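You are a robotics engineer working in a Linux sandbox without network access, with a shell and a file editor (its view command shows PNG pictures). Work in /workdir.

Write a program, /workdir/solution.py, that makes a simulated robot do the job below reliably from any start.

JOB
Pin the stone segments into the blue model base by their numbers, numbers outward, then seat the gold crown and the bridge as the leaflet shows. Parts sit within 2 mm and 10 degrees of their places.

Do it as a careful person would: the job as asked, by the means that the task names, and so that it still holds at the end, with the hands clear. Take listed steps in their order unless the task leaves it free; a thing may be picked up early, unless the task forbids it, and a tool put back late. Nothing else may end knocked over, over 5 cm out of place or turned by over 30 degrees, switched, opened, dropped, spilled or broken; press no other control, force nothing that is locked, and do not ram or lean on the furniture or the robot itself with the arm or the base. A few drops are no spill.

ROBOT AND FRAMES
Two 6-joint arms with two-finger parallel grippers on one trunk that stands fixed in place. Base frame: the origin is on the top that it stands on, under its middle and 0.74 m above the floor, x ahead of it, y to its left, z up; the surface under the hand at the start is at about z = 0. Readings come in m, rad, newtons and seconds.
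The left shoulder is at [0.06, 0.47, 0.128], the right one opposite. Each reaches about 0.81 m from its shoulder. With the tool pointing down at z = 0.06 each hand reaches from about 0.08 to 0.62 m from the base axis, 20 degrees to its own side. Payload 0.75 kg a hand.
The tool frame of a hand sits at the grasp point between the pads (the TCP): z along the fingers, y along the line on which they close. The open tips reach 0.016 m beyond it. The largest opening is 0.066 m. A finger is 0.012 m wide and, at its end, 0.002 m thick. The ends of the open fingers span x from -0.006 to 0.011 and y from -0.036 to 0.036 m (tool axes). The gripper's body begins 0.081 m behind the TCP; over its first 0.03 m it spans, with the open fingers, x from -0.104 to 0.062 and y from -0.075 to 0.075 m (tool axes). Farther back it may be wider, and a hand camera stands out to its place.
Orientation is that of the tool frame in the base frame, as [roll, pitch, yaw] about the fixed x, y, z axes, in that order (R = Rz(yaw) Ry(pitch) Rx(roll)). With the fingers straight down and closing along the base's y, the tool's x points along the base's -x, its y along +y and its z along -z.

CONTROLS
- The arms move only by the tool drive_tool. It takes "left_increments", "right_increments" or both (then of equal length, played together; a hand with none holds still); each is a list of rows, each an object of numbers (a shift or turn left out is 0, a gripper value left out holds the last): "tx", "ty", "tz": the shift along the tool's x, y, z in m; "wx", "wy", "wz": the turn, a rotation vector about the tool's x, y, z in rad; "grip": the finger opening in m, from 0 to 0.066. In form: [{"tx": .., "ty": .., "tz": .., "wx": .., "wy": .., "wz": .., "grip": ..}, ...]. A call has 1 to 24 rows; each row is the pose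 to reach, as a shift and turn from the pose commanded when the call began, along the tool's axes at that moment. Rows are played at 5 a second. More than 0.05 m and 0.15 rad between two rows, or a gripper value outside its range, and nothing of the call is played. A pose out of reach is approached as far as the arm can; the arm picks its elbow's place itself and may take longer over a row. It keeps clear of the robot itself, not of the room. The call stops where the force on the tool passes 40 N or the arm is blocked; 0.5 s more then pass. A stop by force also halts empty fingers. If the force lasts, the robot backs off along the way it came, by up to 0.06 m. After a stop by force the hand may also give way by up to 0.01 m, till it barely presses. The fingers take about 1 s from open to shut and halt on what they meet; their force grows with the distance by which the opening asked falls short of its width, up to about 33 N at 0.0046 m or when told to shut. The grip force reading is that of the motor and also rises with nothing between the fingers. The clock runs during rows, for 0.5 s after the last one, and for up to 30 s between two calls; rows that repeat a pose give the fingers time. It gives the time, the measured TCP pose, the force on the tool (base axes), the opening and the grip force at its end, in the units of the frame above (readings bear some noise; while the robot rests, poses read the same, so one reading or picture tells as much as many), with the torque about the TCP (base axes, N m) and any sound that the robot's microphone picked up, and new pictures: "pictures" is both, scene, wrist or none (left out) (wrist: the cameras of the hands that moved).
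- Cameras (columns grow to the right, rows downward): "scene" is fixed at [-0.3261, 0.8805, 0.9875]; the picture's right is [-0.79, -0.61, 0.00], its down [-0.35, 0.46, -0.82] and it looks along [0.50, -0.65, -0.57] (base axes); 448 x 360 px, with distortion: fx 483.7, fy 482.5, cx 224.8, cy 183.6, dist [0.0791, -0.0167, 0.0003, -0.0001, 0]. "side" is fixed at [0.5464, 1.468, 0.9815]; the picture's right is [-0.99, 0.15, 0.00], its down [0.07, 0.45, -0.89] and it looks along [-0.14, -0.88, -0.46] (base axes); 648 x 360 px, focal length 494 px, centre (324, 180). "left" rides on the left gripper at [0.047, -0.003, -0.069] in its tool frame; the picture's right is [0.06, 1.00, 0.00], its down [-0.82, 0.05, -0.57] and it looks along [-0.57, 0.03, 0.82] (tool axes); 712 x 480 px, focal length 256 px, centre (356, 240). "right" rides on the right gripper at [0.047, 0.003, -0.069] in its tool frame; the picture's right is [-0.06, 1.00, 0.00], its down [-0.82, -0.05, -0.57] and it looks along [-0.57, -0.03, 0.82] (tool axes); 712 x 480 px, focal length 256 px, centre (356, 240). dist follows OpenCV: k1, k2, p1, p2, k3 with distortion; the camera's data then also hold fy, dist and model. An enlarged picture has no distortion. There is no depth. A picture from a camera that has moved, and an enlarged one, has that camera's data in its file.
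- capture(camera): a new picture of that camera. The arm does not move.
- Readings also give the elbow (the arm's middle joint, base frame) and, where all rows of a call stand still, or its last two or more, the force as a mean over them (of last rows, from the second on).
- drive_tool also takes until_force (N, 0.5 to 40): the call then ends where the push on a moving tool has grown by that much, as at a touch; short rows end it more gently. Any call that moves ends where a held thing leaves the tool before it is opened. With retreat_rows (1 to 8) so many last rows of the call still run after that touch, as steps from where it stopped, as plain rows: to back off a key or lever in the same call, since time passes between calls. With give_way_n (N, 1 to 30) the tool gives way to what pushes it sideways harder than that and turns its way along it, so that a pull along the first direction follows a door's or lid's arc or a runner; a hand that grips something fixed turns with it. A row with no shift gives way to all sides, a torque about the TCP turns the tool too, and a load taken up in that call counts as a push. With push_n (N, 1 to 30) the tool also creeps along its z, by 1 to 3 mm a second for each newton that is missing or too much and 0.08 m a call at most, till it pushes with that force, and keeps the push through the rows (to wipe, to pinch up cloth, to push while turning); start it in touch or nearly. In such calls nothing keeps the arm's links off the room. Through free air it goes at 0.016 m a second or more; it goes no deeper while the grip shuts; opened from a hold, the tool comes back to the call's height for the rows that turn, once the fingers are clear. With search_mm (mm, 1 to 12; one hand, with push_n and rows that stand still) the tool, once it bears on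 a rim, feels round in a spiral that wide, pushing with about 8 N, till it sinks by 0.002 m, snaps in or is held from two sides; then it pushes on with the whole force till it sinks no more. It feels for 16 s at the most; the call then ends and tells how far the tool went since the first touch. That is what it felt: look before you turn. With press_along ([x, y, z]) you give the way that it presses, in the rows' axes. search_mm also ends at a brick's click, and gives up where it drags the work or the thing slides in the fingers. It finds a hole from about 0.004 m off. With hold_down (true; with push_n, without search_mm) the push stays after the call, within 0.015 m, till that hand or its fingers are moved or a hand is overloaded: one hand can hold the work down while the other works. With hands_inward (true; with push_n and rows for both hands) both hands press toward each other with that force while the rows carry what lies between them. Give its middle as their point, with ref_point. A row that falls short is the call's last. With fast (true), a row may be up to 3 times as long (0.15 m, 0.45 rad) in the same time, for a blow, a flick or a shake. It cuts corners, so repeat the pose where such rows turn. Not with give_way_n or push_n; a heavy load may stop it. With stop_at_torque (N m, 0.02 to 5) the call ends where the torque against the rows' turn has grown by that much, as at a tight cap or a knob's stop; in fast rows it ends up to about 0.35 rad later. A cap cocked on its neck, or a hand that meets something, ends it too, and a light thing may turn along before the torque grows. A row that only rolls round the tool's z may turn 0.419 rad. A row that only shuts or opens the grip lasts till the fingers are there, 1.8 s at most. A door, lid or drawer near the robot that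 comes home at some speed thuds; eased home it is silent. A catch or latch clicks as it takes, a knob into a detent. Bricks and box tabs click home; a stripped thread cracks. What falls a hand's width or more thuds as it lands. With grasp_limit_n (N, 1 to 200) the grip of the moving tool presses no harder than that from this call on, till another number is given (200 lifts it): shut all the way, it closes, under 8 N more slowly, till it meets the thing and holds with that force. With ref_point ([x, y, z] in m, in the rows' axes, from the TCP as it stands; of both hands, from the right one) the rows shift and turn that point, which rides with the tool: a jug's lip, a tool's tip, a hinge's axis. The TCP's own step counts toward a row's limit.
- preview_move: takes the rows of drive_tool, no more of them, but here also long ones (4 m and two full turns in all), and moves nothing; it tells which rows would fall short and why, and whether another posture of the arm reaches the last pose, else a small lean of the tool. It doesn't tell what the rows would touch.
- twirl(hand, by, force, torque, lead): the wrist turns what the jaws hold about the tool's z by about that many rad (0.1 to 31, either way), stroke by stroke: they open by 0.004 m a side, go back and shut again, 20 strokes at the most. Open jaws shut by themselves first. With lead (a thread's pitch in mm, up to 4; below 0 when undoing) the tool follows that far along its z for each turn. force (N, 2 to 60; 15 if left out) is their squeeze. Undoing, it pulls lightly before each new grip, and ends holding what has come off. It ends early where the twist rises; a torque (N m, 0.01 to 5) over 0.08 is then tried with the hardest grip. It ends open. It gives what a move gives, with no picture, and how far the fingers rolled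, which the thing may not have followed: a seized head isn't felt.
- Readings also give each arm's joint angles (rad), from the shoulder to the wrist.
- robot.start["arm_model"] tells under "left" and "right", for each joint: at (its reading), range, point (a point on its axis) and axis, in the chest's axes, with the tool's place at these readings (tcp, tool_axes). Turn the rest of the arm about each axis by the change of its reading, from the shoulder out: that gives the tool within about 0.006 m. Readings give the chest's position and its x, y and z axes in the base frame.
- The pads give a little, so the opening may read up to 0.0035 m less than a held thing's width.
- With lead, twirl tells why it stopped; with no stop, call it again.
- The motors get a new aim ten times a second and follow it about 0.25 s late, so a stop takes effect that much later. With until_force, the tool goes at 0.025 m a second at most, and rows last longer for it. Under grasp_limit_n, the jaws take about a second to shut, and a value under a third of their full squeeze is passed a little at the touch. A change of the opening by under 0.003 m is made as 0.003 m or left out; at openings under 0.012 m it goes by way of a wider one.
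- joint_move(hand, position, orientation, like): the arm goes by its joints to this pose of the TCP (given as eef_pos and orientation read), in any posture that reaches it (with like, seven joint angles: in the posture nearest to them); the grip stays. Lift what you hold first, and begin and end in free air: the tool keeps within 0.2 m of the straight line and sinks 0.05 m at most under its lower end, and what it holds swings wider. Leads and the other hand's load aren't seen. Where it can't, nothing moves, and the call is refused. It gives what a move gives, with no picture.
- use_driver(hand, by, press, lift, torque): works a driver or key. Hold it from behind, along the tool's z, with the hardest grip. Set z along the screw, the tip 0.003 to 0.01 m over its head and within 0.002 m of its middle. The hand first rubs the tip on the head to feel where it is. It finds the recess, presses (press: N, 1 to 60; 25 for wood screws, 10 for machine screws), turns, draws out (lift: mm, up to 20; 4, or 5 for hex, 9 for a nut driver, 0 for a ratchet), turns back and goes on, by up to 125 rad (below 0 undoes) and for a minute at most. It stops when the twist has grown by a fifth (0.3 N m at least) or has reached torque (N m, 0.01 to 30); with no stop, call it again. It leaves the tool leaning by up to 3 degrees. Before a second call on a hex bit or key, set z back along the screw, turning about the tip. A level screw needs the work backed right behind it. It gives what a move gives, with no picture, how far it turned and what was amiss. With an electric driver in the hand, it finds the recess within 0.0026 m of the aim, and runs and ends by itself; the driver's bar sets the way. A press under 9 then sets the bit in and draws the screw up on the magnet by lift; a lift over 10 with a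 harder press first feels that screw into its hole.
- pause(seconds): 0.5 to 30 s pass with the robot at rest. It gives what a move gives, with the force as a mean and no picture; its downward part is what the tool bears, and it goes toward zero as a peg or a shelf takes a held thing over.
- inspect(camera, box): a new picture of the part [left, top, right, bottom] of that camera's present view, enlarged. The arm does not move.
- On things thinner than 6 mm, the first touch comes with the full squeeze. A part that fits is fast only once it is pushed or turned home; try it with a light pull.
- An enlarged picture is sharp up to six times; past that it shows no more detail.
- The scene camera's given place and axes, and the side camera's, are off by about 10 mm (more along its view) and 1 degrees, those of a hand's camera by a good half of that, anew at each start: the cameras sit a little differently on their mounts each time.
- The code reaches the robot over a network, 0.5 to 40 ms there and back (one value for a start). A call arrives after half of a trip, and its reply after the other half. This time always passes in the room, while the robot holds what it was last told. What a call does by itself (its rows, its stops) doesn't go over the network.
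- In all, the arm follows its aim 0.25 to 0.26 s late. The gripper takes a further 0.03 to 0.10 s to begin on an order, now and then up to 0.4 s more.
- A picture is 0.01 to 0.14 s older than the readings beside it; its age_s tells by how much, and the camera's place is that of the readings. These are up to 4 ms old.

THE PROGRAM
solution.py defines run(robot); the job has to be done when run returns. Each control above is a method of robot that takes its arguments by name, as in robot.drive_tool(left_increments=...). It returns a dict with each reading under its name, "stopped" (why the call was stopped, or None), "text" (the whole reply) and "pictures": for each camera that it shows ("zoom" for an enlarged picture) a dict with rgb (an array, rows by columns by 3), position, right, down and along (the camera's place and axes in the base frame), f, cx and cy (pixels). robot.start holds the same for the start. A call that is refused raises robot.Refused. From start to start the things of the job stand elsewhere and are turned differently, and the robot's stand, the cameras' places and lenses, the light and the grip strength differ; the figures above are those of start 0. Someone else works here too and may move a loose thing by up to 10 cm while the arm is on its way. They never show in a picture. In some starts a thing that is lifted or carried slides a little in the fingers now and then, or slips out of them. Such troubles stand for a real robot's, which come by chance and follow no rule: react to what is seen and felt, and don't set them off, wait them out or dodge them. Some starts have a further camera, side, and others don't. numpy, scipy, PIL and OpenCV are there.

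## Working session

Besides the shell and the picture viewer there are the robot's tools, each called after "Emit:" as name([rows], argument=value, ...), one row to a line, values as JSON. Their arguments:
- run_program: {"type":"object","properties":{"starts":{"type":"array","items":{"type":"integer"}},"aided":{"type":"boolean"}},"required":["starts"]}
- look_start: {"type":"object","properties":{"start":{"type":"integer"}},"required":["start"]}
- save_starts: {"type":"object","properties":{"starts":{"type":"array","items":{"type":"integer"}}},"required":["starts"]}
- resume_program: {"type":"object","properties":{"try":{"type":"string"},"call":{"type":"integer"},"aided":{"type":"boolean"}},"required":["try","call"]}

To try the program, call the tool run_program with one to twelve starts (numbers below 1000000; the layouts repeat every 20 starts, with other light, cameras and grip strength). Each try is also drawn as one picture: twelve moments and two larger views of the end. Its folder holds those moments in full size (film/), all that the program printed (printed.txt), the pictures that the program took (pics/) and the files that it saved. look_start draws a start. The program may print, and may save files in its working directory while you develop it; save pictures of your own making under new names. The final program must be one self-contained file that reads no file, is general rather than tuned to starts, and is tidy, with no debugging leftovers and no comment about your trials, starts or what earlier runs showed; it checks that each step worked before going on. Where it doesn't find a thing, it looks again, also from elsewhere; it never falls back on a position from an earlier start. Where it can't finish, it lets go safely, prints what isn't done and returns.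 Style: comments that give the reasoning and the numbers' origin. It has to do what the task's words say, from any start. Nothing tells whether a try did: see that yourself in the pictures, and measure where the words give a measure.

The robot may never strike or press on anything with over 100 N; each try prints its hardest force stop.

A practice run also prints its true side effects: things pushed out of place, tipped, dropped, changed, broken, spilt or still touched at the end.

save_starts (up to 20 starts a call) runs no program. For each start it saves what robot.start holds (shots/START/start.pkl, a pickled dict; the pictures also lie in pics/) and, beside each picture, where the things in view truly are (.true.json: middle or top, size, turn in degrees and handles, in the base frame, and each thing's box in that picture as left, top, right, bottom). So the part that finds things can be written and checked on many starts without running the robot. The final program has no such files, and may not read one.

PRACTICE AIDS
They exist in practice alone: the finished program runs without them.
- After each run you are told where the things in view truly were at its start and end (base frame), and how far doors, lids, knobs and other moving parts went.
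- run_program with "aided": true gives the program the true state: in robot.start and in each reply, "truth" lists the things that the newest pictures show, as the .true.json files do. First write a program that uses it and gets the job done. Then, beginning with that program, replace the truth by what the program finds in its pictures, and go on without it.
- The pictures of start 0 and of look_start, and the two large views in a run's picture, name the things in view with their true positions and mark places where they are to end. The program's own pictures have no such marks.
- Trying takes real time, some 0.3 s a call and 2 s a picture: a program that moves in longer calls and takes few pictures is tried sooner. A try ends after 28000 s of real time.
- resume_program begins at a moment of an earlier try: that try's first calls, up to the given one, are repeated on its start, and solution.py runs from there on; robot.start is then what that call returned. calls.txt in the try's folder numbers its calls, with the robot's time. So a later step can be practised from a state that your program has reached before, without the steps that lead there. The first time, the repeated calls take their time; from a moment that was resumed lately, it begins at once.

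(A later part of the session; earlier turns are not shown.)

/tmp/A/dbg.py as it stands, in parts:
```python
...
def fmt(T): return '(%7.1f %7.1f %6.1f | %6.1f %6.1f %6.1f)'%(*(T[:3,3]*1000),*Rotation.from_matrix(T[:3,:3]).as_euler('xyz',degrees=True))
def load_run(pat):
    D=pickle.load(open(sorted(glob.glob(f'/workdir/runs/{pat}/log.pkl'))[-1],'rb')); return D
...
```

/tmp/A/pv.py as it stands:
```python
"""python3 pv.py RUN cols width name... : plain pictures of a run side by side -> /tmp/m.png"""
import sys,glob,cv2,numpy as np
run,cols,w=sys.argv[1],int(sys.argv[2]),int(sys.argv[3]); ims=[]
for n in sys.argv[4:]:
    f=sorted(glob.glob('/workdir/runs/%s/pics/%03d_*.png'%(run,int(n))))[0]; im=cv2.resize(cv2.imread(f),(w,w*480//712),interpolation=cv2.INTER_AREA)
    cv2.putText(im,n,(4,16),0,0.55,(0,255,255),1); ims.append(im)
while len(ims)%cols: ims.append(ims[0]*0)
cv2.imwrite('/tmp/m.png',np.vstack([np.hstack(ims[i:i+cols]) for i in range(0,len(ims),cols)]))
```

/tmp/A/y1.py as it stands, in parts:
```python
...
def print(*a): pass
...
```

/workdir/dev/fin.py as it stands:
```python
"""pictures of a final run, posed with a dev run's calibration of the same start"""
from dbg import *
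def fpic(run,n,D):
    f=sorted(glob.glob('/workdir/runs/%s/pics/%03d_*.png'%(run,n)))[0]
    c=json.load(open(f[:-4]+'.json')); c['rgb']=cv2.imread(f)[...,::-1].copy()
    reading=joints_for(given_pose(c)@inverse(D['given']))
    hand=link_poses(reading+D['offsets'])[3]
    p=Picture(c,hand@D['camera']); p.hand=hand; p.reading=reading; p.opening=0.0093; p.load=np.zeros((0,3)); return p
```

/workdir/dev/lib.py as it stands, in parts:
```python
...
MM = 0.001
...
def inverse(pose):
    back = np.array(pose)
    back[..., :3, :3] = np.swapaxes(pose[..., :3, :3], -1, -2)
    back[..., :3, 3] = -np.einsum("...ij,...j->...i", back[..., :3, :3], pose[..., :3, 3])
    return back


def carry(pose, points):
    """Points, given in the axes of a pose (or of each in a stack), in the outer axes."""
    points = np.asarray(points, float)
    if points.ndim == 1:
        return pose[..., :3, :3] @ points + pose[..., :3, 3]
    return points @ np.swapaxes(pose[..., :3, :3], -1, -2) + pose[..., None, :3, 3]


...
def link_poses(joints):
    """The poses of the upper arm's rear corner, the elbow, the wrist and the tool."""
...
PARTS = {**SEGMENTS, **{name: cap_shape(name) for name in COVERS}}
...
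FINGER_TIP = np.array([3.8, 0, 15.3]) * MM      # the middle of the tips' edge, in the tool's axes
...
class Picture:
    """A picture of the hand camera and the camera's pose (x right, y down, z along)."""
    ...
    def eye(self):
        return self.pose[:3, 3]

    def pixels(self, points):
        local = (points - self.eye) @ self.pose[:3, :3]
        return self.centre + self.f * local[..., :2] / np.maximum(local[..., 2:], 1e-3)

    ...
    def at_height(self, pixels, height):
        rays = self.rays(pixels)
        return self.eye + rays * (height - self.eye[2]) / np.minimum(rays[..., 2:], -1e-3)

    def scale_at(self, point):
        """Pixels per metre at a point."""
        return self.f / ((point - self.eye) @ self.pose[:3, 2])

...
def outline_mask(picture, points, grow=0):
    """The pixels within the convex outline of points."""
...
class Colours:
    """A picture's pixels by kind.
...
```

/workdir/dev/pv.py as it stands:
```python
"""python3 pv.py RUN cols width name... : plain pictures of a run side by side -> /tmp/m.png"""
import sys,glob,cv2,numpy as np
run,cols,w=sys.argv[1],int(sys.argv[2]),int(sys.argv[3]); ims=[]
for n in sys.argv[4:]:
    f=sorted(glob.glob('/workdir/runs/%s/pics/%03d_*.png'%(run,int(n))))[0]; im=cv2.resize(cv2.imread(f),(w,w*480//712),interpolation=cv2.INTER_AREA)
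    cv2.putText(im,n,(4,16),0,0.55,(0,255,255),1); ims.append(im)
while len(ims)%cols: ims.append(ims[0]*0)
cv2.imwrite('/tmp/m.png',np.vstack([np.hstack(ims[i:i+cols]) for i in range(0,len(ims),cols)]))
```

```bash
cd /workdir/dev; cat src/j_survey.py; cat src/f_colours.py
```

```text
# ---------------------------------------------------------------------------
# Surveying the table in wide pictures
# ---------------------------------------------------------------------------

DIRECTIONS = np.array([np.cos(np.arange(24) * np.pi / 12), np.sin(np.arange(24) * np.pi / 12)])


def match_outlines(shape, poses, sightings):
    """Shifts each pose so that the shape's convex outline suits the pixels seen in some pictures.

    Returns the shifted poses and their root mean square misfits in metres.
    """
    poses = np.array(poses)
    heights = poses[:, 2, 3].copy()
    for _ in range(2):
        # The height is known to about 2 mm, where an outline's rim is good to 0.5 mm.
        rows, misses = [[0, 0, 0.25]], [0.25 * (heights - poses[:, 2, 3])[:, None]]
        middle = carry(poses, shape.middle).mean(0)
        for picture, pixels in sightings:
            scale = picture.scale_at(middle)
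            reach = (picture.pixels(carry(poses, shape.corners)) @ DIRECTIONS).max(1)
            misses.append(((pixels @ DIRECTIONS).max(0) + 0.4 - reach) / scale)
            rates = picture.pixels(middle + MM * np.eye(3)) - picture.pixels(middle)
            rows += list((rates @ DIRECTIONS).T / (scale * MM))
        rows, misses = np.array(rows), np.hstack(misses)
        steps = misses @ np.linalg.pinv(rows).T
        poses[:, :3, 3] += steps
    return poses, np.sqrt(((misses - steps @ rows.T) ** 2).mean(1))


def rim_of(pixels):
    return cv2.convexHull(pixels.astype(np.float32))[:, 0]


def ground_area(picture, pixels, height):
    return cv2.contourArea(rim_of(picture.at_height(rim_of(pixels), height)[:, :2].clip(-1.5, 1.5)))


def covered(picture, things, grow=2):
    """The pixels that things take up."""
    mask = np.zeros(picture.size[::-1], bool)
    for thing in things:
        for loft in thing.shape.lofts:
            corners = carry(thing.pose, np.vstack([loft.outer_corners, loft.samples[:, :3]]))
            ahead = (corners - picture.eye) @ picture.pose[:3, 2] > 0.03
            if ahead.sum() > 2:
                mask |= outline_mask(picture, corners[ahead], grow)
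    return mask


def find_base(colours, leaflets, seated=()):
    """The Fit of the base in a picture, else only the middle of what may be the base, else None."""
    picture, guess = colours.picture, None
    blue = opened(colours.blue & ~covered(picture, leaflets))
    for pixels in regions(blue, 60)[:4]:
        middle = picture.at_height(pixels.mean(0), BASE_TOP)
        # The block's top has 56 square cm; the other model's blue frame lies beyond the mast.
        if not 15e-4 < ground_area(picture, pixels, BASE_TOP) < 110e-4 or middle[1] > 0.12:
            continue
        guess = middle if guess is None else guess
        poses, misfits = match_outlines(BLUE_BLOCK, shift(*middle) @ turn("z", np.arange(90) * 4 * DEG),
                                        [(picture, rim_of(pixels))])
        lowest = np.flatnonzero((misfits <= np.roll(misfits, 1)) & (misfits < np.roll(misfits, -1)))
        for pose in poses[lowest[np.argsort(misfits[lowest])][:3]]:
            fit = fit_edges(picture, model_with(seated), Fit(pose, spread((2 * MM, 2 * MM, 6 * MM), 2.5 * DEG)),
                            [hand_in(picture)])
            # Fitted once more with hardly any prior, it tells what this picture alone shows.
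            fit = fit_edges(picture, model_with(seated), Fit(fit.pose, spread(10 * MM, 5 * DEG)), [hand_in(picture)],
                            fit.pose, 2)
            if fit.match > 0.8 and fit.count > 120:
                return fit
    return guess


def hand_in(picture):
    return Thing(hand_shape(round(picture.opening, 3)), picture.hand)


def find_wall(views):
    """How far the table reaches to the right (its least y), less a margin."""
    sides = []
    for colours in views:
        ground = colours.picture.at_height(np.argwhere(opened(colours.table, 5))[:, ::-1], 0)
        sides += list(ground[(ground[:, 0] > 0.15) & (ground[:, 0] < 0.45), 1])
    sides = np.sort(sides)
    # The table goes on without a break; what lies beyond a gap is not table.
    thin = np.flatnonzero(sides[40:] - sides[:-40] > 6 * MM)
    thin = thin[sides[thin] < SHOULDER[1]]
    return sides[thin[-1] + 40 if len(thin) else 0] + 3 * MM


LEAFLET_WIDTH, LEAFLET_HEIGHT, LEAFLET_LEAN = 0.42, 0.27, 0.5     # an A3 sheet, 63 degrees steep


def leaflet_foot(colours, pixels):
    """The edge on which a sheet stands: how much of it shows, and its pose (x away from the robot)."""
    picture, best = colours.picture, (0, None)
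    rim = cv2.approxPolyDP(rim_of(picture.at_height(pixels, 0)[:, :2].clip(-1.5, 1.5)), 3 * MM, True)[:, 0]
    for start, end in zip(rim, np.roll(rim, -1, axis=0)):
        length = np.linalg.norm(end - start)
        pose = shift(*(start + end) / 2, 0) @ turn("z", np.arctan2(end[0] - start[0], start[1] - end[1]))
        if pose[0, 0] > 0.7 and pose[0, 3] < 0.7:
            lines = [np.linspace((x, -length / 2, 0), (x, length / 2, 0), 60) for x in (-8 * MM, 8 * MM)]
            before, behind = (picture.pixels(carry(pose, line))[None] for line in lines)
            shown = length * (sample(colours.table.astype(np.float32), before)
                              * sample(colours.pale.astype(np.float32), behind)).mean()
            best = max(best, (shown, pose), key=lambda foot: foot[0])
    return best


def leaflet_ends(views, pose, others):
    """How far a sheet may reach along its foot: over what shows as paper, and not where the table shows instead."""
    along = np.arange(-210, 210) * LEAFLET_WIDTH / 210
    points = carry(pose, [[(LEAFLET_LEAN * z, y, z) for z in np.linspace(0.01, 0.15, 15)] for y in along])
    paper = table = 0
    for colours in views:
        picture = colours.picture
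        pixels = picture.pixels(points)
        paper += (sample((colours.pale & ~covered(picture, others)).astype(np.float32), pixels)
                  * picture.holds(pixels)).sum(1)
        table += (sample(colours.table.astype(np.float32), pixels) * picture.holds(pixels)).sum(1)
    scores = np.convolve((paper - table) / (paper + table + 3), np.ones(210), "valid")
    # What no view shows of it may be on either side.
    starts = along[np.flatnonzero(scores > scores.max() - 1)]
    return starts[0], starts[-1] + LEAFLET_WIDTH


def find_leaflets(views, margin):
    """The wedges that the large pale sheets take up."""
    feet, leaflets = [], []
    for colours in views:
        paper = cv2.morphologyEx(colours.pale.astype(np.uint8), cv2.MORPH_CLOSE, np.ones((5, 5), np.uint8))
        feet += [leaflet_foot(colours, pixels) for pixels in regions(opened(paper), 400)
                 if ground_area(colours.picture, pixels, 0) > 0.016]
    profile = np.array([(0, 0), (LEAFLET_LEAN * LEAFLET_HEIGHT, LEAFLET_HEIGHT), (0.2, 0)])
    for length, pose in sorted(feet, key=lambda foot: -foot[0]):
        if length > 0.04 and all(other.distances(pose[None, :3, 3], 1.0)[0] > 0.04 for other in leaflets):
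            rings = [[(x / MM, y / MM, z / MM) for x, z in profile] for y in leaflet_ends(views, pose, leaflets)]
            leaflets.append(Thing(Shape([Loft(rings, "white", spacing=30)]), pose, margin))
    return leaflets


def same_bar(one, other):
    """Whether two racks or stands are one and the same, perhaps turned end for end."""
    return (one.shape is other.shape and np.linalg.norm(one.middle - other.middle) < 7 * MM
            and abs(one.pose[:3, 0] @ other.pose[:3, 1]) < 0.1)


class Plan:
    """A map of the table from above, in cells of a millimetre."""
    CORNER, SIZE = np.array([-0.08, -0.70]), (640, 900)

    def __init__(self, views, hiding, rim=2):
        self.views = views
        self.cells = np.stack(np.meshgrid(*map(np.arange, self.SIZE)), -1) * MM + self.CORNER
        self.clear = [colours.free & ~covered(colours.picture, hiding, rim) for colours in views]

    def share(self, kind, height):
        """For each cell at a height, the share of the views that show a kind of colour; NaN if none see it."""
        points = np.dstack([self.cells, np.full(self.cells.shape[:2], height)])
        votes = voters = 0
        for colours, clear in zip(self.views, self.clear):
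            pixels = colours.picture.pixels(points)
            near = np.linalg.norm(points - colours.picture.eye, axis=-1) < 0.5
            seen = sample(clear.astype(np.float32), pixels) * colours.picture.holds(pixels) * near
            votes, voters = votes + seen * sample(getattr(colours, kind).astype(np.float32), pixels), voters + seen
        return votes / np.where(voters > 0.5, voters, np.nan)

    def bars(self, kind, height):
        """The pose (x lengthwise), length and width of each patch of a colour at a height."""
        mask = cv2.morphologyEx((self.share(kind, height) > 0.6).astype(np.uint8), cv2.MORPH_CLOSE,
                                np.ones((5, 5), np.uint8))
        for cells in regions(opened(mask, 7), 1200):
            middle, sides, angle = cv2.minAreaRect(cells.astype(np.float32))
            middle, angle = np.array(middle) * MM + self.CORNER, angle + 90 * (sides[0] < sides[1])
            if middle[0] > 0.03:    # behind the mast, the table ends
                yield shift(*middle, height) @ turn("z", angle * DEG), max(sides) * MM, min(sides) * MM

    def racks(self):
        return [Thing(rack, pose) for pose, length, width in self.bars("pale", RACK_TOP) for rack in RACKS
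                if abs(length - rack.length) < 14 * MM and abs(width - 40 * MM) < 10 * MM]

    def stands(self):
        return [Thing(STAND, shift(0, 0, -STAND_TOP) @ pose) for pose, length, width in self.bars("dark", STAND_TOP)
                if abs(length - 100 * MM) < 14 * MM and abs(width - 40 * MM) < 12 * MM]

    def updated(self, known, found):
        """The racks or stands that have been found, and the known ones that the fingers may have hidden."""
        new = [bar for bar in found if not any(same_bar(bar, old) for old in known)]
        return new + [old for old in known
                      if not any(self.is_bare(carry(old.pose, (x, 0, 0))) for x in (-0.03, 0, 0.03))
                      and all(np.linalg.norm(old.middle - bar.middle) > 40 * MM for bar in new)]

    def spots(self, kind):
        """Where there are things of a part's colour ("warm" or "porcelain") and of about its size."""
        found = []
        for colours, clear in zip(self.views, self.clear):
            picture = colours.picture
            for pixels in regions(cv2.dilate((getattr(colours, kind) & clear).astype(np.uint8),
                                             np.ones((3, 3), np.uint8)), 30):
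                middle = picture.at_height(pixels.mean(0), 12 * MM)
                area = len(pixels) / picture.scale_at(middle) ** 2
                slant = np.linalg.norm((middle - picture.eye)[:2]) / picture.eye[2]
                red, blue = (np.median(tint[pixels[:, 1], pixels[:, 0]]) for tint in (colours.red, colours.blueness))
                if 0.6e-4 < area < 16e-4 and slant < 1.3 and red < 0.6 and blue < -0.05:
                    found.append((slant, middle))
        spots = []
        # The steepest view places a thing best; in a slanting one it shifts with its height.
        for slant, middle in sorted(found, key=lambda spot: spot[0]):
            if all(np.linalg.norm(middle - other) > (14 + 14 * slant) * MM for other in spots):
                spots.append(middle)
        return spots

    @cached_property
    def table(self):
        return self.share("table", 0)

    def is_bare(self, point):
        column, row = np.clip((point[:2] - self.CORNER) / MM, 3, np.subtract(self.SIZE, 4)).astype(int)
        return self.table[row - 3:row + 4, column - 3:column + 4].mean() > 0.8

    def ground(self):
        """What else lies about, as Things, and a few points with much bare table round them."""
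        clutter = []
        for cells in regions(opened(self.table < 0.3, 5), 100):
            rim = cv2.approxPolyDP(rim_of(cells), 1.0, True)[:, 0] + self.CORNER / MM
            # The other loose things are up to 16 mm high; what lies beyond the table's edge doesn't count.
            if len(rim) > 2 and np.ptp(rim, axis=0).max() < 200:
                clutter.append(Thing(Shape([Loft([[(x, y, z) for x, y in rim] for z in (0, 17)], "black", spacing=50)]),
                                     np.eye(4), MM))
        bare = cv2.blur(np.nan_to_num(self.table), (5, 5)) > 0.6
        room = cv2.distanceTransform(bare.astype(np.uint8), cv2.DIST_L2, 5) * MM
        # The hand can lean every way where it is about 0.35 m from the shoulder.
        reach = np.linalg.norm(self.cells - SHOULDER[:2], axis=-1)
        by_mast = np.maximum(0.22 - np.linalg.norm(self.cells, axis=-1), 0)
        worth = np.minimum(room, 0.06) - 0.2 * abs(reach - 0.35) - by_mast - (room < 0.025) - (self.cells[..., 1] > 0.1)
        points = []
        while len(points) < 3 and worth.max() > -0.5:
            points.append(self.cells.reshape(-1, 2)[worth.argmax()])
            worth -= np.linalg.norm(self.cells - points[-1], axis=-1) < 0.08
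        return clutter, np.array(points)


# ---------------------------------------------------------------------------
# Colours, told apart by their tint against the table's, which cancels the light's cast
# ---------------------------------------------------------------------------

def tints(rgb):
    """The logarithms of red over green and of blue over green."""
    logs = np.log(rgb + 4)
    return np.stack([logs[..., 0] - logs[..., 1], logs[..., 2] - logs[..., 1]], -1)


def outline_mask(picture, points, grow=0):
    """The pixels within the convex outline of points."""
    mask = np.zeros(picture.size[::-1], np.uint8)
    outline = cv2.convexHull(np.clip(picture.pixels(points) * 8, -1e5, 1e5).round().astype(np.int32))
    cv2.fillConvexPoly(mask, outline, 1, shift=3)
    if grow:
        cv2.polylines(mask, [outline], True, 1, int(2 * grow), shift=3)
    return mask > 0


def regions(mask, least=1):
    """The pixels (column, row) of each connected region of a mask, the largest first."""
    count, labels, stats, _ = cv2.connectedComponentsWithStats(mask.astype(np.uint8))
    found = []
    for label in sorted(range(1, count), key=lambda i: -stats[i, 4]):
        left, top, width, height, area = stats[label]
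        if area >= least:
            found.append(np.argwhere(labels[top:top + height, left:left + width] == label)[:, ::-1] + (left, top))
    return found


def all_pixels(picture):
    return np.stack(np.meshgrid(*map(np.arange, picture.size)), -1)


def opened(mask, size=3):
    return cv2.morphologyEx(mask.astype(np.uint8), cv2.MORPH_OPEN, np.ones((size, size), np.uint8)) > 0


def hand_mask(picture):
    """The pixels that the fingers and their load cover, with a wide rim."""
    mask = np.zeros(picture.size[::-1], bool)
    for corners in [loft.corners for loft in hand_shape(round(picture.opening, 3)).lofts] + [picture.load]:
        if len(corners):
            mask |= outline_mask(picture, carry(picture.hand, corners), 3 * MM * picture.f / 0.1)
    if picture.opening < 55 * MM:
        # Then the knuckles show on both sides, from about 30 degrees off the fingers' direction on.
        rays = picture.rays(all_pixels(picture)) @ picture.hand[:3, :3]
        mask |= (-rays[..., 0] > 0.55 * rays[..., 2]) & (abs(rays[..., 1]) > 0.25 * rays[..., 2])
    return mask


def table_tint(picture):
    """The middle tint of the table, which fills most of the ground in front of the robot."""
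    ground = picture.at_height(all_pixels(picture), 0)
    near = (abs(ground[..., :2] - (0.25, -0.25)) < (0.13, 0.25)).all(-1) & ~hand_mask(picture)
    return np.median(tints(picture.rgb[near]), axis=0)


class Colours:
    """A picture's pixels by kind.

    Against the table, grey and white are tinted about (0.12, 0.05), the stone (0.35, -0.38),
    brass (0.25, -0.65), gold (0.3, -1.1), porcelain (0.17, -0.1), the stumps (0.9, 0) and the base (-0.15, 0.25).
    """

    def __init__(self, picture, tint):
        self.picture = picture
        red, blue = self.red, self.blueness = np.moveaxis(tints(picture.rgb) - tint, -1, 0)
        self.free = ~hand_mask(picture)
        self.bright = picture.rgb.max(2)
        greenish = self.free & (np.hypot(red + 0.03, blue + 0.01) < 0.095)
        self.level = np.percentile(self.bright[greenish], 70) if greenish.sum() > 500 else np.median(self.bright)
        self.table = greenish & (self.bright > 0.3 * self.level)
        self.warm = (red - blue > 0.36) & (self.bright > 0.15 * self.level)
        self.porcelain = (np.hypot(red - 0.18, blue + 0.12) < 0.1) & (self.bright > 0.6 * self.level)
        self.blue = self.free & (blue - red > 0.25) & (red < -0.03) & (self.bright > 0.3 * self.level)
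        grey = self.free & ~self.table & (np.hypot(red - 0.13, blue - 0.03) < 0.17)
        self.pale = grey & (self.bright > 0.85 * self.level)
        self.dark = grey & ~self.pale
```

```bash
cd /workdir/dev; cat > t_cap3.py <<'E'
from fin import *
for n,name in (('029_start26','bridge'),('032_start112','crown'),('030_start35','crown'),('029_start23','bridge'),('029_start22','crown'),('034_start130','bridge')):
    D=load_run(n); fs=[f for f in D['fits'] if f['shape']==name][:2]
    c0,c1=(D['pics'][f['pic']]['call'] for f in fs); part=fs[0]['fit'][0]
    print(n,name,'in-hand fit moved',fmt(inverse(fs[1]['prior'][0])@fs[1]['fit'][0]))
    for m in D['moves']:
        if c0<m['call']<=c1:
            tip=lambda q: (carry(inverse(part)@link_poses(q+D['offsets'])[3],FINGER_TIP)*1e3).round(1)
            print('  ',m['call'],'start',tip(m['start']),'goal',tip(m['path'][-1]),'end',tip(m['end']),'F',m['force'],'learn',m['learn'],'grip',round(m['grip'],3))
E
python3 t_cap3.py
```

```text
029_start26 bridge in-hand fit moved (   -0.2    -0.1    0.1 |   -1.1   -0.3    0.0)
   675 start [-0.2 -0.1 31.3] goal [-0.1  0.   5.6] end [-0.7  0.6  6.3] F [-0.9, -0.1, -0.6] learn True grip 0.029
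   676 start [-0.7  0.6  6.3] goal [0. 0. 2.] end [-0.1  1.  -1.5] F [1.8, 0.1, -1.6] learn False grip 0.029
   678 start [ 0.   1.  -1.2] goal [-0.7  0.8 28.8] end [-0.6  2.2 28.5] F [1.0, 0.6, -0.6] learn True grip 0
032_start112 crown in-hand fit moved (   -0.1     0.2    0.8 |   -0.4   -3.0   -0.2)
   673 start [ 2.3  0.1 33.4] goal [ 0.  -0.   5.6] end [-0.6  1.   5.1] F [3.2, 6.5, 0.6] learn True grip 0.015
   674 start [-0.6  1.   5.1] goal [ 0.  -0.   5.6] end [-0.4  1.5  4.9] F [1.4, 2.2, -0.3] learn True grip 0.015
   675 start [-0.4  1.5  4.9] goal [ 0.  -0.   5.6] end [0.  0.7 7.8] F [-1.5, -0.4, -1.0] learn True grip 0.015
   676 start [0.  0.7 7.8] goal [ 0.  -0.   5.6] end [-0.7  1.6  5.1] F [-0.2, -4.1, -1.1] learn True grip 0.015
   677 start [-0.7  1.6  5.1] goal [ 0.  -0.   5.6] end [-0.   0.1  5.4] F [0.0, 1.5, -0.7] learn True grip 0.015
   678 start [-0.   0.1  5.4] goal [-0.  0.  2.] end [ 0.2  0.2 -0.2] F [0.9, 4.1, 0.6] learn False grip 0.015
   680 start [ 0.3  0.3 -0. ] goal [ 0.5 -0.  30. ] end [ 1.9  0.8 29.3] F [0.2, 0.3, -1.2] learn True grip 0
030_start35 crown in-hand fit moved (   -0.1     0.1    0.7 |   -0.1   -2.3    0.2)
   628 start [-0.2  1.2 31.2] goal [-0.   0.   5.6] end [-0.4  0.8  5.1] F [-0.6, -0.5, 0.0] learn True grip 0.029
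   629 start [-0.4  0.8  5.1] goal [ 0. -0.  2.] end [-0.7  1.8 -0.2] F [0.8, -0.3, -1.5] learn False grip 0.029
   631 start [-0.7  1.8  0.5] goal [-0.9  1.7 30.5] end [-0.9  2.7 29.6] F [-0.1, -0.4, -1.7] learn True grip 0
029_start23 bridge in-hand fit moved (   -0.4    -0.2    0.0 |   -0.0   -0.2   -2.6)
   878 start [-2.1  0.2 35.1] goal [-0.1  0.   5.6] end [-0.4  0.9  4.1] F [-0.3, -0.8, -1.2] learn True grip 0.029
   879 start [-0.4  0.9  4.1] goal [-0.1  0.   5.6] end [-0.2 -2.1  6.5] F [2.8, 3.3, 1.1] learn True grip 0.029
   880 start [-0.2 -2.1  6.5] goal [-0.1  0.   5.6] end [-0.6  0.6  5. ] F [1.6, 2.5, -0.2] learn True grip 0.029
   881 start [-0.6  0.6  5. ] goal [ 0. -0.  2.] end [-0.5  0.4 -0.5] F [-0.3, -1.3, -0.9] learn False grip 0.029
   883 start [-0.7  0.4 -0.3] goal [-1.6  0.4 29.7] end [-2.3  1.4 27.8] F [-1.6, -2.0, -1.4] learn True grip 0
029_start22 crown in-hand fit moved (    0.1    -0.0    0.5 |   -0.4   -1.8    0.1)
   699 start [-0.5 -0.8 31. ] goal [-0.  -0.   5.6] end [0.2 1.  6.2] F [0.1, -0.1, -0.1] learn True grip 0.029
   700 start [0.2 1.  6.2] goal [ 0. -0.  2.] end [0.7 0.1 0.4] F [0.7, 1.9, -1.3] learn False grip 0.029
   702 start [0.7 0.1 0.5] goal [ 0.4  0.2 30.5] end [ 0.4 -0.5 32.4] F [-1.5, -3.5, -1.5] learn True grip 0
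034_start130 bridge in-hand fit moved (   -1.3    -0.1   -0.5 |   -0.4   -0.2   -1.0)
   617 start [-0.8  0.1 32.8] goal [-0.1 -0.   5.6] end [-0.2  0.2  4.6] F [-0.5, -1.0, -1.7] learn True grip 0.029
   618 start [-0.2  0.2  4.6] goal [0. 0. 2.] end [-1.4  0.2  1.7] F [-2.1, -4.2, -1.2] learn False grip 0.029
   620 start [-0.2  0.5  3. ] goal [-1.   0.3 33. ] end [-0.7  0.8 32.8] F [1.6, 3.5, -0.2] learn True grip 0
```

```bash
cd /workdir/dev; python3 pv.py 033_start130 6 262 $(ls ../runs/033_start130/pics/*.png | sed 's/.*\///' | awk -F_ '$1>=840 && $1<=990 {printf "%s ", $1}')
```

```text
(no output)
```

View /tmp/m.png

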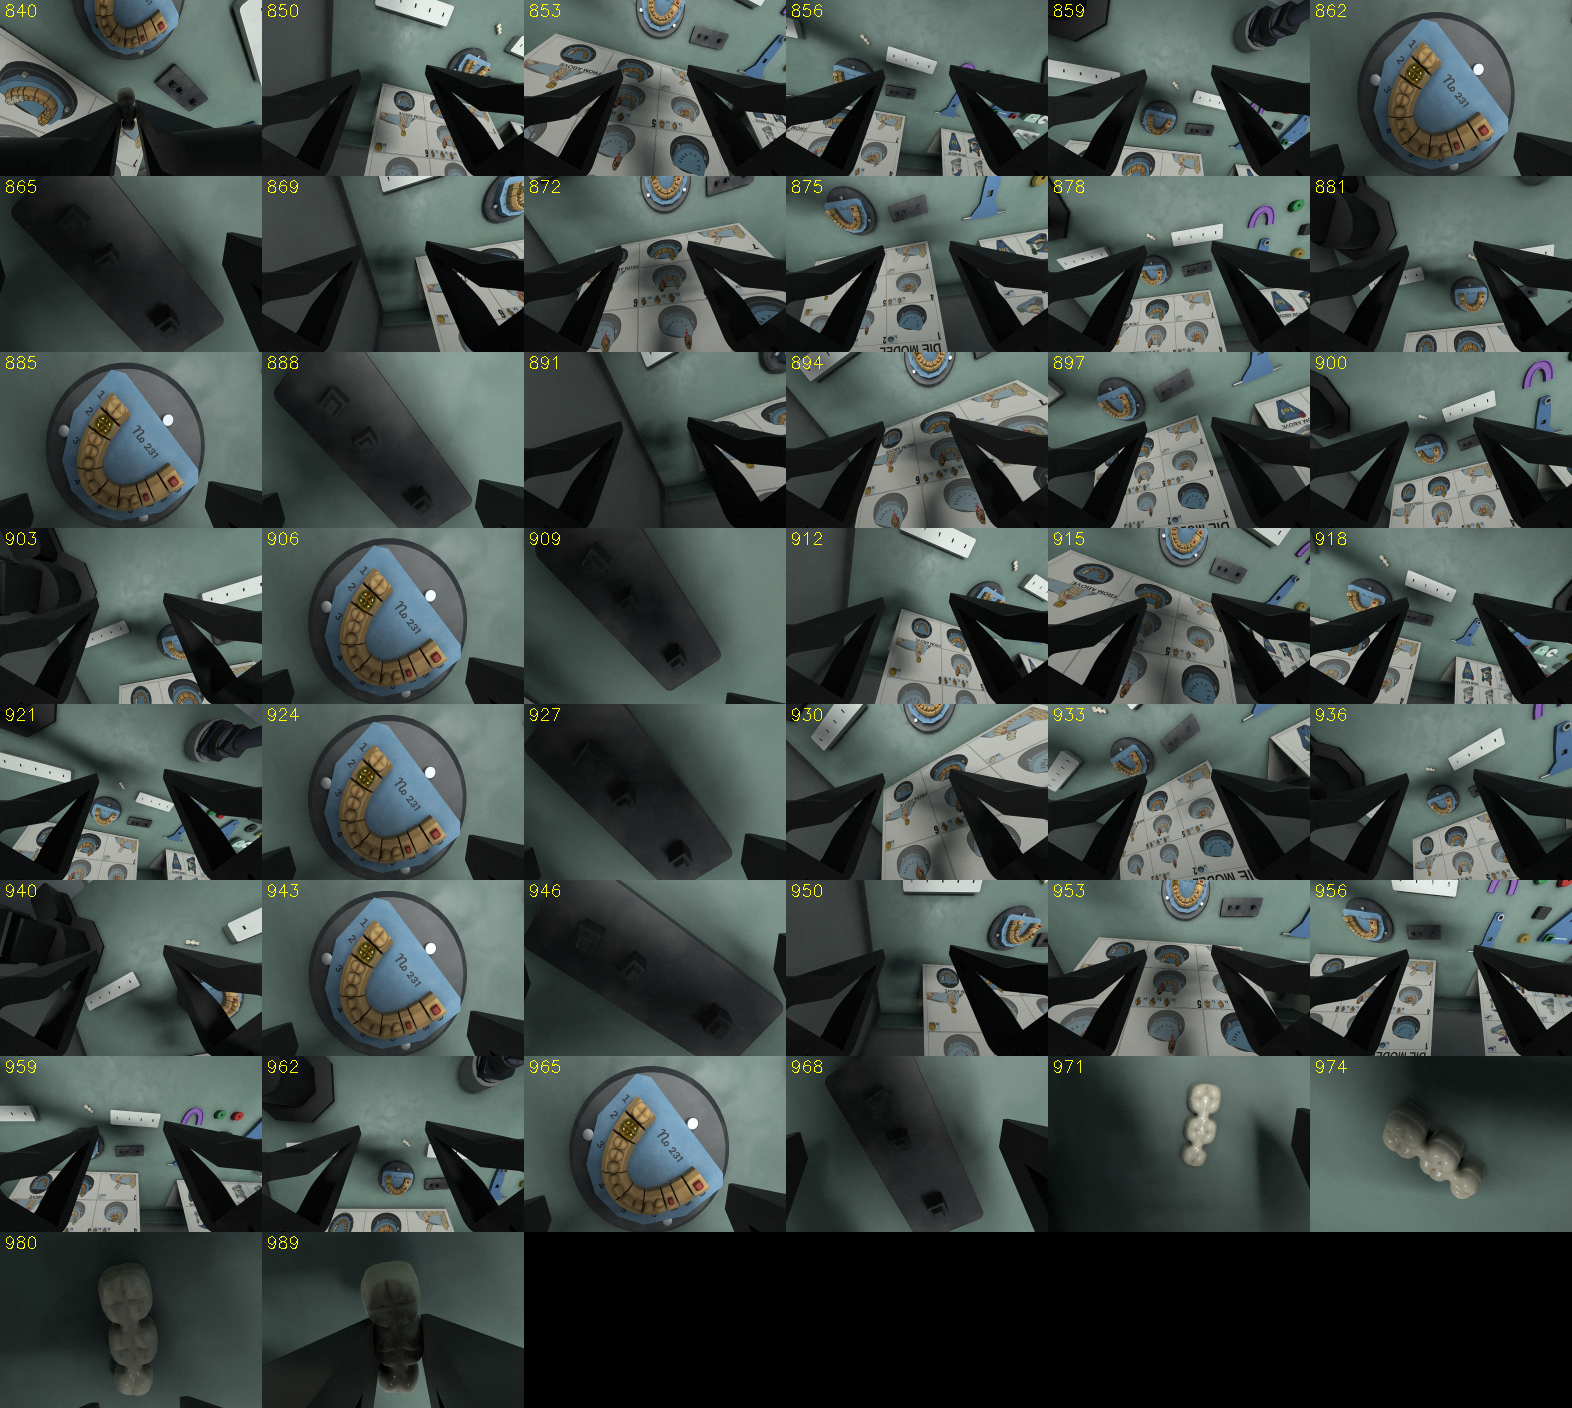

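```bash
cd /workdir/dev; cat > t_porc.py <<'E'
from fin import *
D=load_run('034_start130')
p=fpic('033_start130',971,D); 
ims=[]
for n in (850,856,859,878,900,912,918,921,936,940,959,962):
    p=fpic('033_start130',n,D); p.opening=0.066; c=Colours(p,D['tint'])
    if n==850: 
        q=fpic('033_start130',940,D); where=q.at_height(np.array([192*712/262,62*712/262]),5*MM); print(where)
    u=p.pixels(where).round().astype(int); sl=(slice(max(u[1]-16,0),u[1]+16),slice(u[0]-16,u[0]+16))
    m=(c.red[sl]>0.07)&(c.bright[sl]>0.6*c.level)
    print(n,u,'n',m.sum(),'porc',c.porcelain[sl].sum(),'free',c.free[sl].mean().round(2),'red',np.percentile(c.red[sl][m],[25,50,75]) if m.any() else 0,'blue',np.percentile(c.blueness[sl][m],[25,50,75]) if m.any() else 0,'bright/level',(np.median(c.bright[sl][m])/c.level).round(2),'px/mm',(p.scale_at(where)/1e3).round(2),'slant',(np.linalg.norm((where-p.eye)[:2])/p.eye[2]).round(2))
E
python3 t_porc.py; sed -n 1,200p src/k_recognition.py
```

```text
[ 0.19  -0.158  0.005]
850 [644  76] n 325 porc 275 free 1.0 red [0.147 0.165 0.172] blue [-0.063 -0.045 -0.039] bright/level 1.43 px/mm 1.02 slant 1.04
856 [218 110] n 334 porc 283 free 1.0 red [0.136 0.163 0.175] blue [-0.054 -0.045 -0.037] bright/level 1.27 px/mm 1.03 slant 0.42
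859 [349 233] n 223 porc 173 free 1.0 red [0.128 0.162 0.173] blue [-0.048 -0.041 -0.034] bright/level 1.25 px/mm 0.91 slant 0.23
878 [282 167] n 245 porc 183 free 1.0 red [0.119 0.157 0.17 ] blue [-0.046 -0.041 -0.035] bright/level 1.24 px/mm 0.92 slant 0.36
900 [309 177] n 224 porc 173 free 1.0 red [0.122 0.156 0.169] blue [-0.048 -0.041 -0.034] bright/level 1.18 px/mm 0.89 slant 0.33
912 [624 100] n 278 porc 239 free 1.0 red [0.14  0.162 0.168] blue [-0.059 -0.045 -0.037] bright/level 1.43 px/mm 0.97 slant 1.02
918 [205  93] n 344 porc 301 free 1.0 red [0.14  0.166 0.175] blue [-0.054 -0.046 -0.039] bright/level 1.27 px/mm 1.07 slant 0.43
921 [334 223] n 168 porc 133 free 1.0 red [0.13  0.155 0.167] blue [-0.057 -0.047 -0.039] bright/level 1.11 px/mm 0.83 slant 0.43
936 [329 178] n 223 porc 172 free 1.0 red [0.12  0.156 0.171] blue [-0.05  -0.044 -0.037] bright/level 1.13 px/mm 0.89 slant 0.3
940 [522 168] n 398 porc 341 free 0.61 red [0.142 0.167 0.174] blue [-0.051 -0.044 -0.036] bright/level 1.59 px/mm 1.22 slant 0.34
959 [244 145] n 283 porc 230 free 1.0 red [0.127 0.16  0.171] blue [-0.053 -0.046 -0.039] bright/level 1.22 px/mm 0.96 slant 0.39
962 [395 237] n 223 porc 168 free 1.0 red [0.123 0.161 0.174] blue [-0.046 -0.04  -0.035] bright/level 1.28 px/mm 0.92 slant 0.29


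# ---------------------------------------------------------------------------
# Telling which part lies how
# ---------------------------------------------------------------------------

def resting(shape, down):
    """The pose in which a shape rests on the level z = 0, with a way in its own axes downward."""
    pose = np.eye(4)
    pose[:3, :3] = Rotation.align_vectors([(0, 0, -1)], [down])[0].as_matrix()
    middle = carry(pose, shape.middle)
    return shift(-middle[0], -middle[1], -carry(pose, shape.corners)[:, 2].min()) @ pose


def rests(name):
    """The ways in which a part rests: upright, on an end (a cut face), on a side or upside down."""
    if name in SEGMENTS:
        left, right = (cut[2] * DEG for cut in CUTS[name])
        downs = [(0, 0, -1), (-np.cos(left), -np.sin(left), 0), (np.cos(right), np.sin(right), 0), (0, 1, 0),
                 (0, -1, 0)]
    elif name == "crown":
        downs = [(0, 0, -1), (1, 0, 0), (0, 1, 0), (0, 0, 1)]
    else:
        downs = [(0, 0, -1), (0, 1, 0), (0, -1, 0), (0, 0, 1)]
    return np.array([resting(PARTS[name], down) for down in downs])


def error_of(name, pose, goal):
    """How far (m, rad) a part's pose is from another; the crown looks the same after half a turn."""
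    middle = shift(*PARTS[name].middle)
    halves = (0, np.pi) if name == "crown" else (0,)
    return min((gap_between(pose @ middle, goal @ middle @ turn("z", half)) for half in halves), key=lambda gap: gap[1])


PAINTS = ("stone", "brass", "red", "gold", "white")


class View:
    """A picture in which parts are sought, and the things that may hide them."""

    def __init__(self, colours, others):
        self.picture = colours.picture
        self.blockers = [hand_in(self.picture)] + [thing for thing in others if in_sight(self.picture, thing)]
        red, blue = colours.red, colours.blueness
        warm = np.clip((red - blue - 0.25) / 0.2, 0, 1)
        crimson = np.clip((red + blue - 0.25) / 0.25, 0, 1) * warm
        yellow = np.clip((-blue - 1.45 * red) / 0.3, 0, 1) * warm
        # Metal may mirror the lamps, and then it is white.
        glare = 0.55 * ((colours.bright > 1.1 * colours.level) & ~colours.table)
        chances = {"stone": warm * (1 - crimson) * (1 - 0.6 * yellow), "red": 1.5 * crimson + 0.2 * warm,
                   "brass": np.maximum(warm * (1 - crimson) * (0.6 + 0.6 * yellow), glare),
                   "gold": np.maximum(1.3 * yellow, glare),
                   "white": (np.hypot(red - 0.18, blue + 0.12) < 0.13) & (colours.bright > 0.6 * colours.level)}
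        known = covered(self.picture, [thing for thing in self.blockers if thing.shape in PARTS.values()])
        # From -1 to about 1: how much a pixel speaks against or for each paint.
        self.odds = np.dstack([(2 * chances[paint] - 1) * (colours.free & ~known)
                               for paint in PAINTS]).astype(np.float32)

    def likely_poses(self, shape, poses, reach):
        """Slides each pose by up to `reach` over its level, to where the colours suit it best.

        Returns the poses and their scores, in square millimetres that suit.
        """
        picture, grain = self.picture, 0.8 * MM
        middles = carry(poses, shape.middle)
        shrink = 1 / (grain * picture.scale_at(middles.mean(0)))
        half, slack = int(shape.radius / grain) + 2, int(reach / grain) + 1
        used = sorted({PAINTS.index(loft.paint) for loft in shape.lofts})
        odds = cv2.resize(self.odds[..., used], None, fx=shrink, fy=shrink, interpolation=cv2.INTER_AREA)
        masks = np.eye(len(PAINTS) + 1, dtype=np.float32)[:, 1:][:, used]
        centres = picture.pixels(middles)
        corners = [(picture.pixels(carry(poses, loft.outer_corners)) - centres[:, None]) * shrink + half
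                   for loft in shape.lofts]
        orders = paint_order(shape, poses, picture.eye)
        poses, scores = poses.copy(), np.zeros(len(poses))
        for i, centre in enumerate(centres):
            labels = painted(shape, [each[i] for each in corners], orders[i], (2 * half + 1,) * 2)
            window = cv2.warpAffine(odds, np.c_[np.eye(2), half + slack + 0.5 - (centre + 0.5) * shrink],
                                    (2 * (half + slack) + 1,) * 2)
            _, scores[i], _, place = cv2.minMaxLoc(cv2.matchTemplate(window, masks[labels], cv2.TM_CCORR))
            pixel = centre + (np.array(place) - slack) / shrink
            poses[i, :3, 3] += picture.at_height(pixel, middles[i, 2]) - middles[i]
        return poses, scores * (grain / MM) ** 2

    def colour_score(self, shape, pose):
        """The square millimetres of the picture that suit a shape's paints, less those that don't."""
        picture = self.picture
        corners = [picture.pixels(carry(pose, loft.outer_corners)) for loft in shape.lofts]
        labels = painted(shape, corners, paint_order(shape, pose, picture.eye), picture.size)[::2, ::2]
        inside = labels > 0
        return 4 * self.odds[::2, ::2][inside, labels[inside] - 1].sum() / (MM * picture.scale_at(pose[:3, 3])) ** 2

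    def digit_match(self, number, pose):
        """How like its number (up to 1) a segment's outer face looks; None if that does not show."""
        x, z = np.meshgrid(np.arange(3.125, -3.2, -0.25), np.arange(9.725, 1.4, -0.25))
        face = carry(pose, np.column_stack([x.ravel(), np.full(x.size, PROFILE[0][0] + 0.2), z.ravel()]) * MM)
        picture, pixels = self.picture, self.picture.pixels(face)
        if unit(picture.eye - face.mean(0)) @ pose[:3, 1] < 0.25 or not picture.holds(pixels).all():
            return None
        if hidden(picture, face[::7], self.blockers).mean() > 0.15:
            return None
        patch = sample(picture.rgb[..., 0], pixels.reshape(*x.shape, 2))
        if patch.std() < 0.12 * patch.mean():
            return 0.0
        return cv2.matchTemplate(-patch, cv2.resize(DIGITS[number], None, fx=2, fy=2), cv2.TM_CCOEFF_NORMED).max()


def in_sight(picture, thing):
    """Whether any of a thing may lie within a picture's frame."""
    way = thing.middle - picture.eye
    distance = np.linalg.norm(way)
    axis, corner = unit(picture.rays([picture.size / 2, (0, 0)]))
    spanned = np.arcsin(min(thing.shape.radius / distance, 1))
    return np.arccos(way @ axis / distance) < 1.2 * np.arccos(axis @ corner) + spanned


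def paint_order(shape, poses, eye):
    """A shape's lofts from the farthest to the nearest."""
    return np.argsort(-np.linalg.norm(carry(poses, [loft.corners.mean(0) for loft in shape.lofts]) - eye, axis=-1))


def painted(shape, corners, order, size):
    """An image of the paints' numbers (from 1), given the pixels of each loft's corners."""
    labels = np.zeros(size[::-1], np.uint8)
    for index in order:
        outline = cv2.convexHull((corners[index] * 8).astype(np.int32))
        cv2.fillConvexPoly(labels, outline, 1 + PAINTS.index(shape.lofts[index].paint), shift=3)
    return labels


@dataclass(eq=False)
class Guess:
    """A part in a pose, and how well that explains the views so far."""
    name: object
    fit: Fit
    score: float = 0.0
    matches: list = field(default_factory=list)
    read: bool = False      # its number has been seen where it should be

    def weigh(self, views):
        """Fits it to the views that it has not met yet."""
        for view in views[len(self.matches):]:
            # Pictures from different postures agree to about 0.4 mm.
            prior = Fit(self.fit.pose, self.fit.cov + spread(0.4 * MM, 0.4 * DEG))
            self.fit = fit_edges(view.picture, PARTS[self.name], prior, view.blockers)
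            self.matches.append(self.fit.match)
            # The right shape finds over 0.9 of its edges and a wrong one about 0.7; the right
            # digit matches by 0.9 and a wrong one by 0.6. The weights make these as telling as the colours.
            self.score += view.colour_score(PARTS[self.name], self.fit.pose) + 200 * (self.fit.match - 1)
            digit = view.digit_match(self.name, self.fit.pose) if self.name in SEGMENTS else None
            if digit is not None:
                self.score += 250 * (max(digit, 0.4) - 0.7)
                self.read |= digit > 0.78
        return self

    def differs(self, other):
        return self.name != other.name or error_of(self.name, self.fit.pose, other.fit.pose)[1] > 25 * DEG


def first_guesses(view, names, spot, level, sockets, leaning):
    """The likeliest ways in which the named parts may rest or lean on a level near a spot, or sit in their sockets."""
    yaws = turn("z", np.arange(30) * 12 * DEG)
    leans = [turn(axis, angle) for axis in "xy" for angle in (-0.4, 0.4)] if leaning else [np.eye(4)]
    found = []
    for name in names:
        for rest, lean in product(rests(name), leans):
            rest = resting(PARTS[name], -(lean @ rest)[2, :3])
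            poses, scores = view.likely_poses(PARTS[name], shift(*spot[:2], level) @ yaws @ rest, 14 * MM)
            peaks = np.flatnonzero((scores >= np.roll(scores, 1)) & (scores > np.roll(scores, -1)))
            found += [(scores[i], name, poses[i]) for i in peaks]
        near = [pose for pose in sockets(name) if np.linalg.norm((pose[:3, 3] - spot)[:2]) < 25 * MM]
        if near:
            poses, scores = view.likely_poses(PARTS[name], np.array(near), 3 * MM)
            found += [(score, name, pose) for score, pose in zip(scores, poses)]
    found.sort(key=lambda guess: -guess[0])
    return [Guess(name, Fit(pose, spread(1.2 * MM, 5 * DEG)))
            for score, name, pose in found[:32] if score > 0.7 * found[0][0]]


def look_alikes(guess, names):
    """The guesses with the same body in the same place, but another number or the other side out."""
    halves = (0, np.pi) if guess.name in (1, 2, 7, 8, 9, "bridge") else (0,)
    family = next((family for family in ((1, 2, 7, 8, 9), (4, 5, 6)) if guess.name in family), (guess.name,))
    return [Guess(name, Fit(guess.fit.pose @ turn("z", half), spread(0.8 * MM, 3 * DEG)))
            for name in family if name in names for half in halves]


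def best_guesses(guesses, views, names):
    """The guesses that differ from each other and are still worth keeping, the best first."""
    guesses = [guess.weigh(views) for guess in guesses]
    guesses += [guess.weigh(views) for guess in look_alikes(max(guesses, key=lambda guess: guess.score), names)]
    kept = []
    for guess in sorted(guesses, key=lambda guess: -guess.score):
        if not kept or (guess.score > kept[0].score - 120 and all(guess.differs(other) for other in kept)):
            kept.append(guess)
    return kept[:12]
```

```bash
cd /workdir/dev; cat > t_porc2.py <<'E'
from fin import *
import os
def lp(P):
    d=dict(P); d['rgb']=cv2.imdecode(P['jpg'],1); p=Picture(d,P['pose']); p.hand=P['hand']; p.opening=P['opening']; p.load=np.zeros((0,3)); return p
out=[]
for r in sorted(glob.glob('/workdir/runs/0[23]*_start*')):
    n=os.path.basename(r)
    if n[:3] not in('029','030','032','034') or not os.path.exists(r+'/log.pkl'): continue
    D=load_run(n); br=[f for f in D['fits'] if f['shape']=='bridge'][0]['fit'][0]; rk=[t for t in D['things'] if t[0].startswith('rack')]
    B=[];W=[]
    for P in D['pics'][:24]:
        if P['f']>300 or P['opening']<0.06: continue
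        p=lp(P); p.pose=link_poses(P['reading']+D['offsets'])[3]@D['camera']; p.hand=link_poses(P['reading']+D['offsets'])[3]; c=Colours(p,D['tint'])
        m=outline_mask(p,carry(br,PARTS['bridge'].corners))&c.free&(c.bright>0.6*c.level)
        if m.sum()>60: B.append((np.median(c.red[m]),np.median(c.blueness[m])))
        for t in rk:
            m=outline_mask(p,carry(t[1],t[2]))&c.free&(c.bright>0.85*c.level)
            if m.sum()>600: W.append((np.median(c.red[m]),np.median(c.blueness[m])))
    print(n,'porc',np.median(B,0) if B else None,'white',np.median(W,0) if W else None)
E
python3 t_porc2.py
python3 - <<'E'
import glob
L=[l.split() for l in open('/workdir/runs/033_start127/calls.txt')]
c=[l for l in L if l[3] in('capture','inspect')]
p=sorted((int(f.split('/')[-1].split('_')[0]) for f in glob.glob('/workdir/runs/033_start127/pics/*.png')))[4:]
print(len(c),len(p))
for a,b in zip(c,p):
    if 635<b<680: print(a,b)
print([' '.join(l) for l in L[608:634]])
E
cat snap.py y3.py
```

```text
355 355
['590', '784.3', 's', 'inspect'] 638
['593', '787.4', 's', 'inspect'] 642
['599', '793.6', 's', 'inspect'] 648
['606', '803.3', 's', 'inspect'] 655
['610', '806.8', 's', 'inspect'] 659
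['611', '806.8', 's', 'inspect'] 660
['615', '812.8', 's', 'inspect'] 664
['616', '812.8', 's', 'inspect'] 665
['618', '814.6', 's', 'inspect'] 667
['619', '814.7', 's', 'inspect'] 668
['620', '814.8', 's', 'inspect'] 669
['626', '821.7', 's', 'inspect'] 675
['627', '821.7', 's', 'inspect'] 676
['609 806.8 s drive_tool', '610 806.8 s inspect', '611 806.8 s inspect', '612 810.0 s preview_move', '613 810.1 s preview_move', '614 812.8 s drive_tool', '615 812.8 s inspect', '616 812.8 s inspect', '617 814.6 s drive_tool', '618 814.6 s inspect', '619 814.7 s inspect', '620 814.8 s inspect', '621 817.9 s preview_move', '622 817.9 s preview_move', '623 817.9 s preview_move', '624 817.9 s preview_move', '625 821.6 s drive_tool', '626 821.7 s inspect', '627 821.7 s inspect', '628 824.2 s preview_move', '629 824.3 s preview_move', '630 828.0 s drive_tool', '631 828.0 s inspect', '632 828.1 s inspect', '633 829.9 s drive_tool', '634 829.9 s inspect']
"""python3 snap.py RUN CALL -> snapdata.py"""
import pickle,sys,base64,glob
D=pickle.load(open(glob.glob(f'/workdir/runs/{sys.argv[1]}/log.pkl')[0],'rb'))
if len(sys.argv)<3: print({k:v[0] for k,v in D['snaps'].items()})
else: open('snapdata.py','w').write('SNAP=%r\nSNAP_CALL=%s\nDEV["limit"]=SNAP_CALL+%s\n'%(base64.b64encode(D['snaps'][int(sys.argv[2])][1]).decode(),sys.argv[2],(sys.argv+['9999'])[3]))
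def run(robot):
    robot=Tap(robot); J=restore(SNAP,robot); DEV['calls']=SNAP_CALL; DEV['job']=J
    try:
        if 'HOOK' in globals(): HOOK(J)
        J.work(); J.withdraw()
    except Exception: dev(traceback.format_exc()[-700:])
    finally: finish()Traceback (most recent call last):
  File "/workdir/dev/t_porc2.py", line 9, in <module>
    D=load_run(n); br=[f for f in D['fits'] if f['shape']=='bridge'][0]['fit'][0]; rk=[t for t in D['things'] if t[0].startswith('rack')]
                                                                                                                 ^^^^^^^^^^^^^^^
AttributeError: 'int' object has no attribute 'startswith'
```

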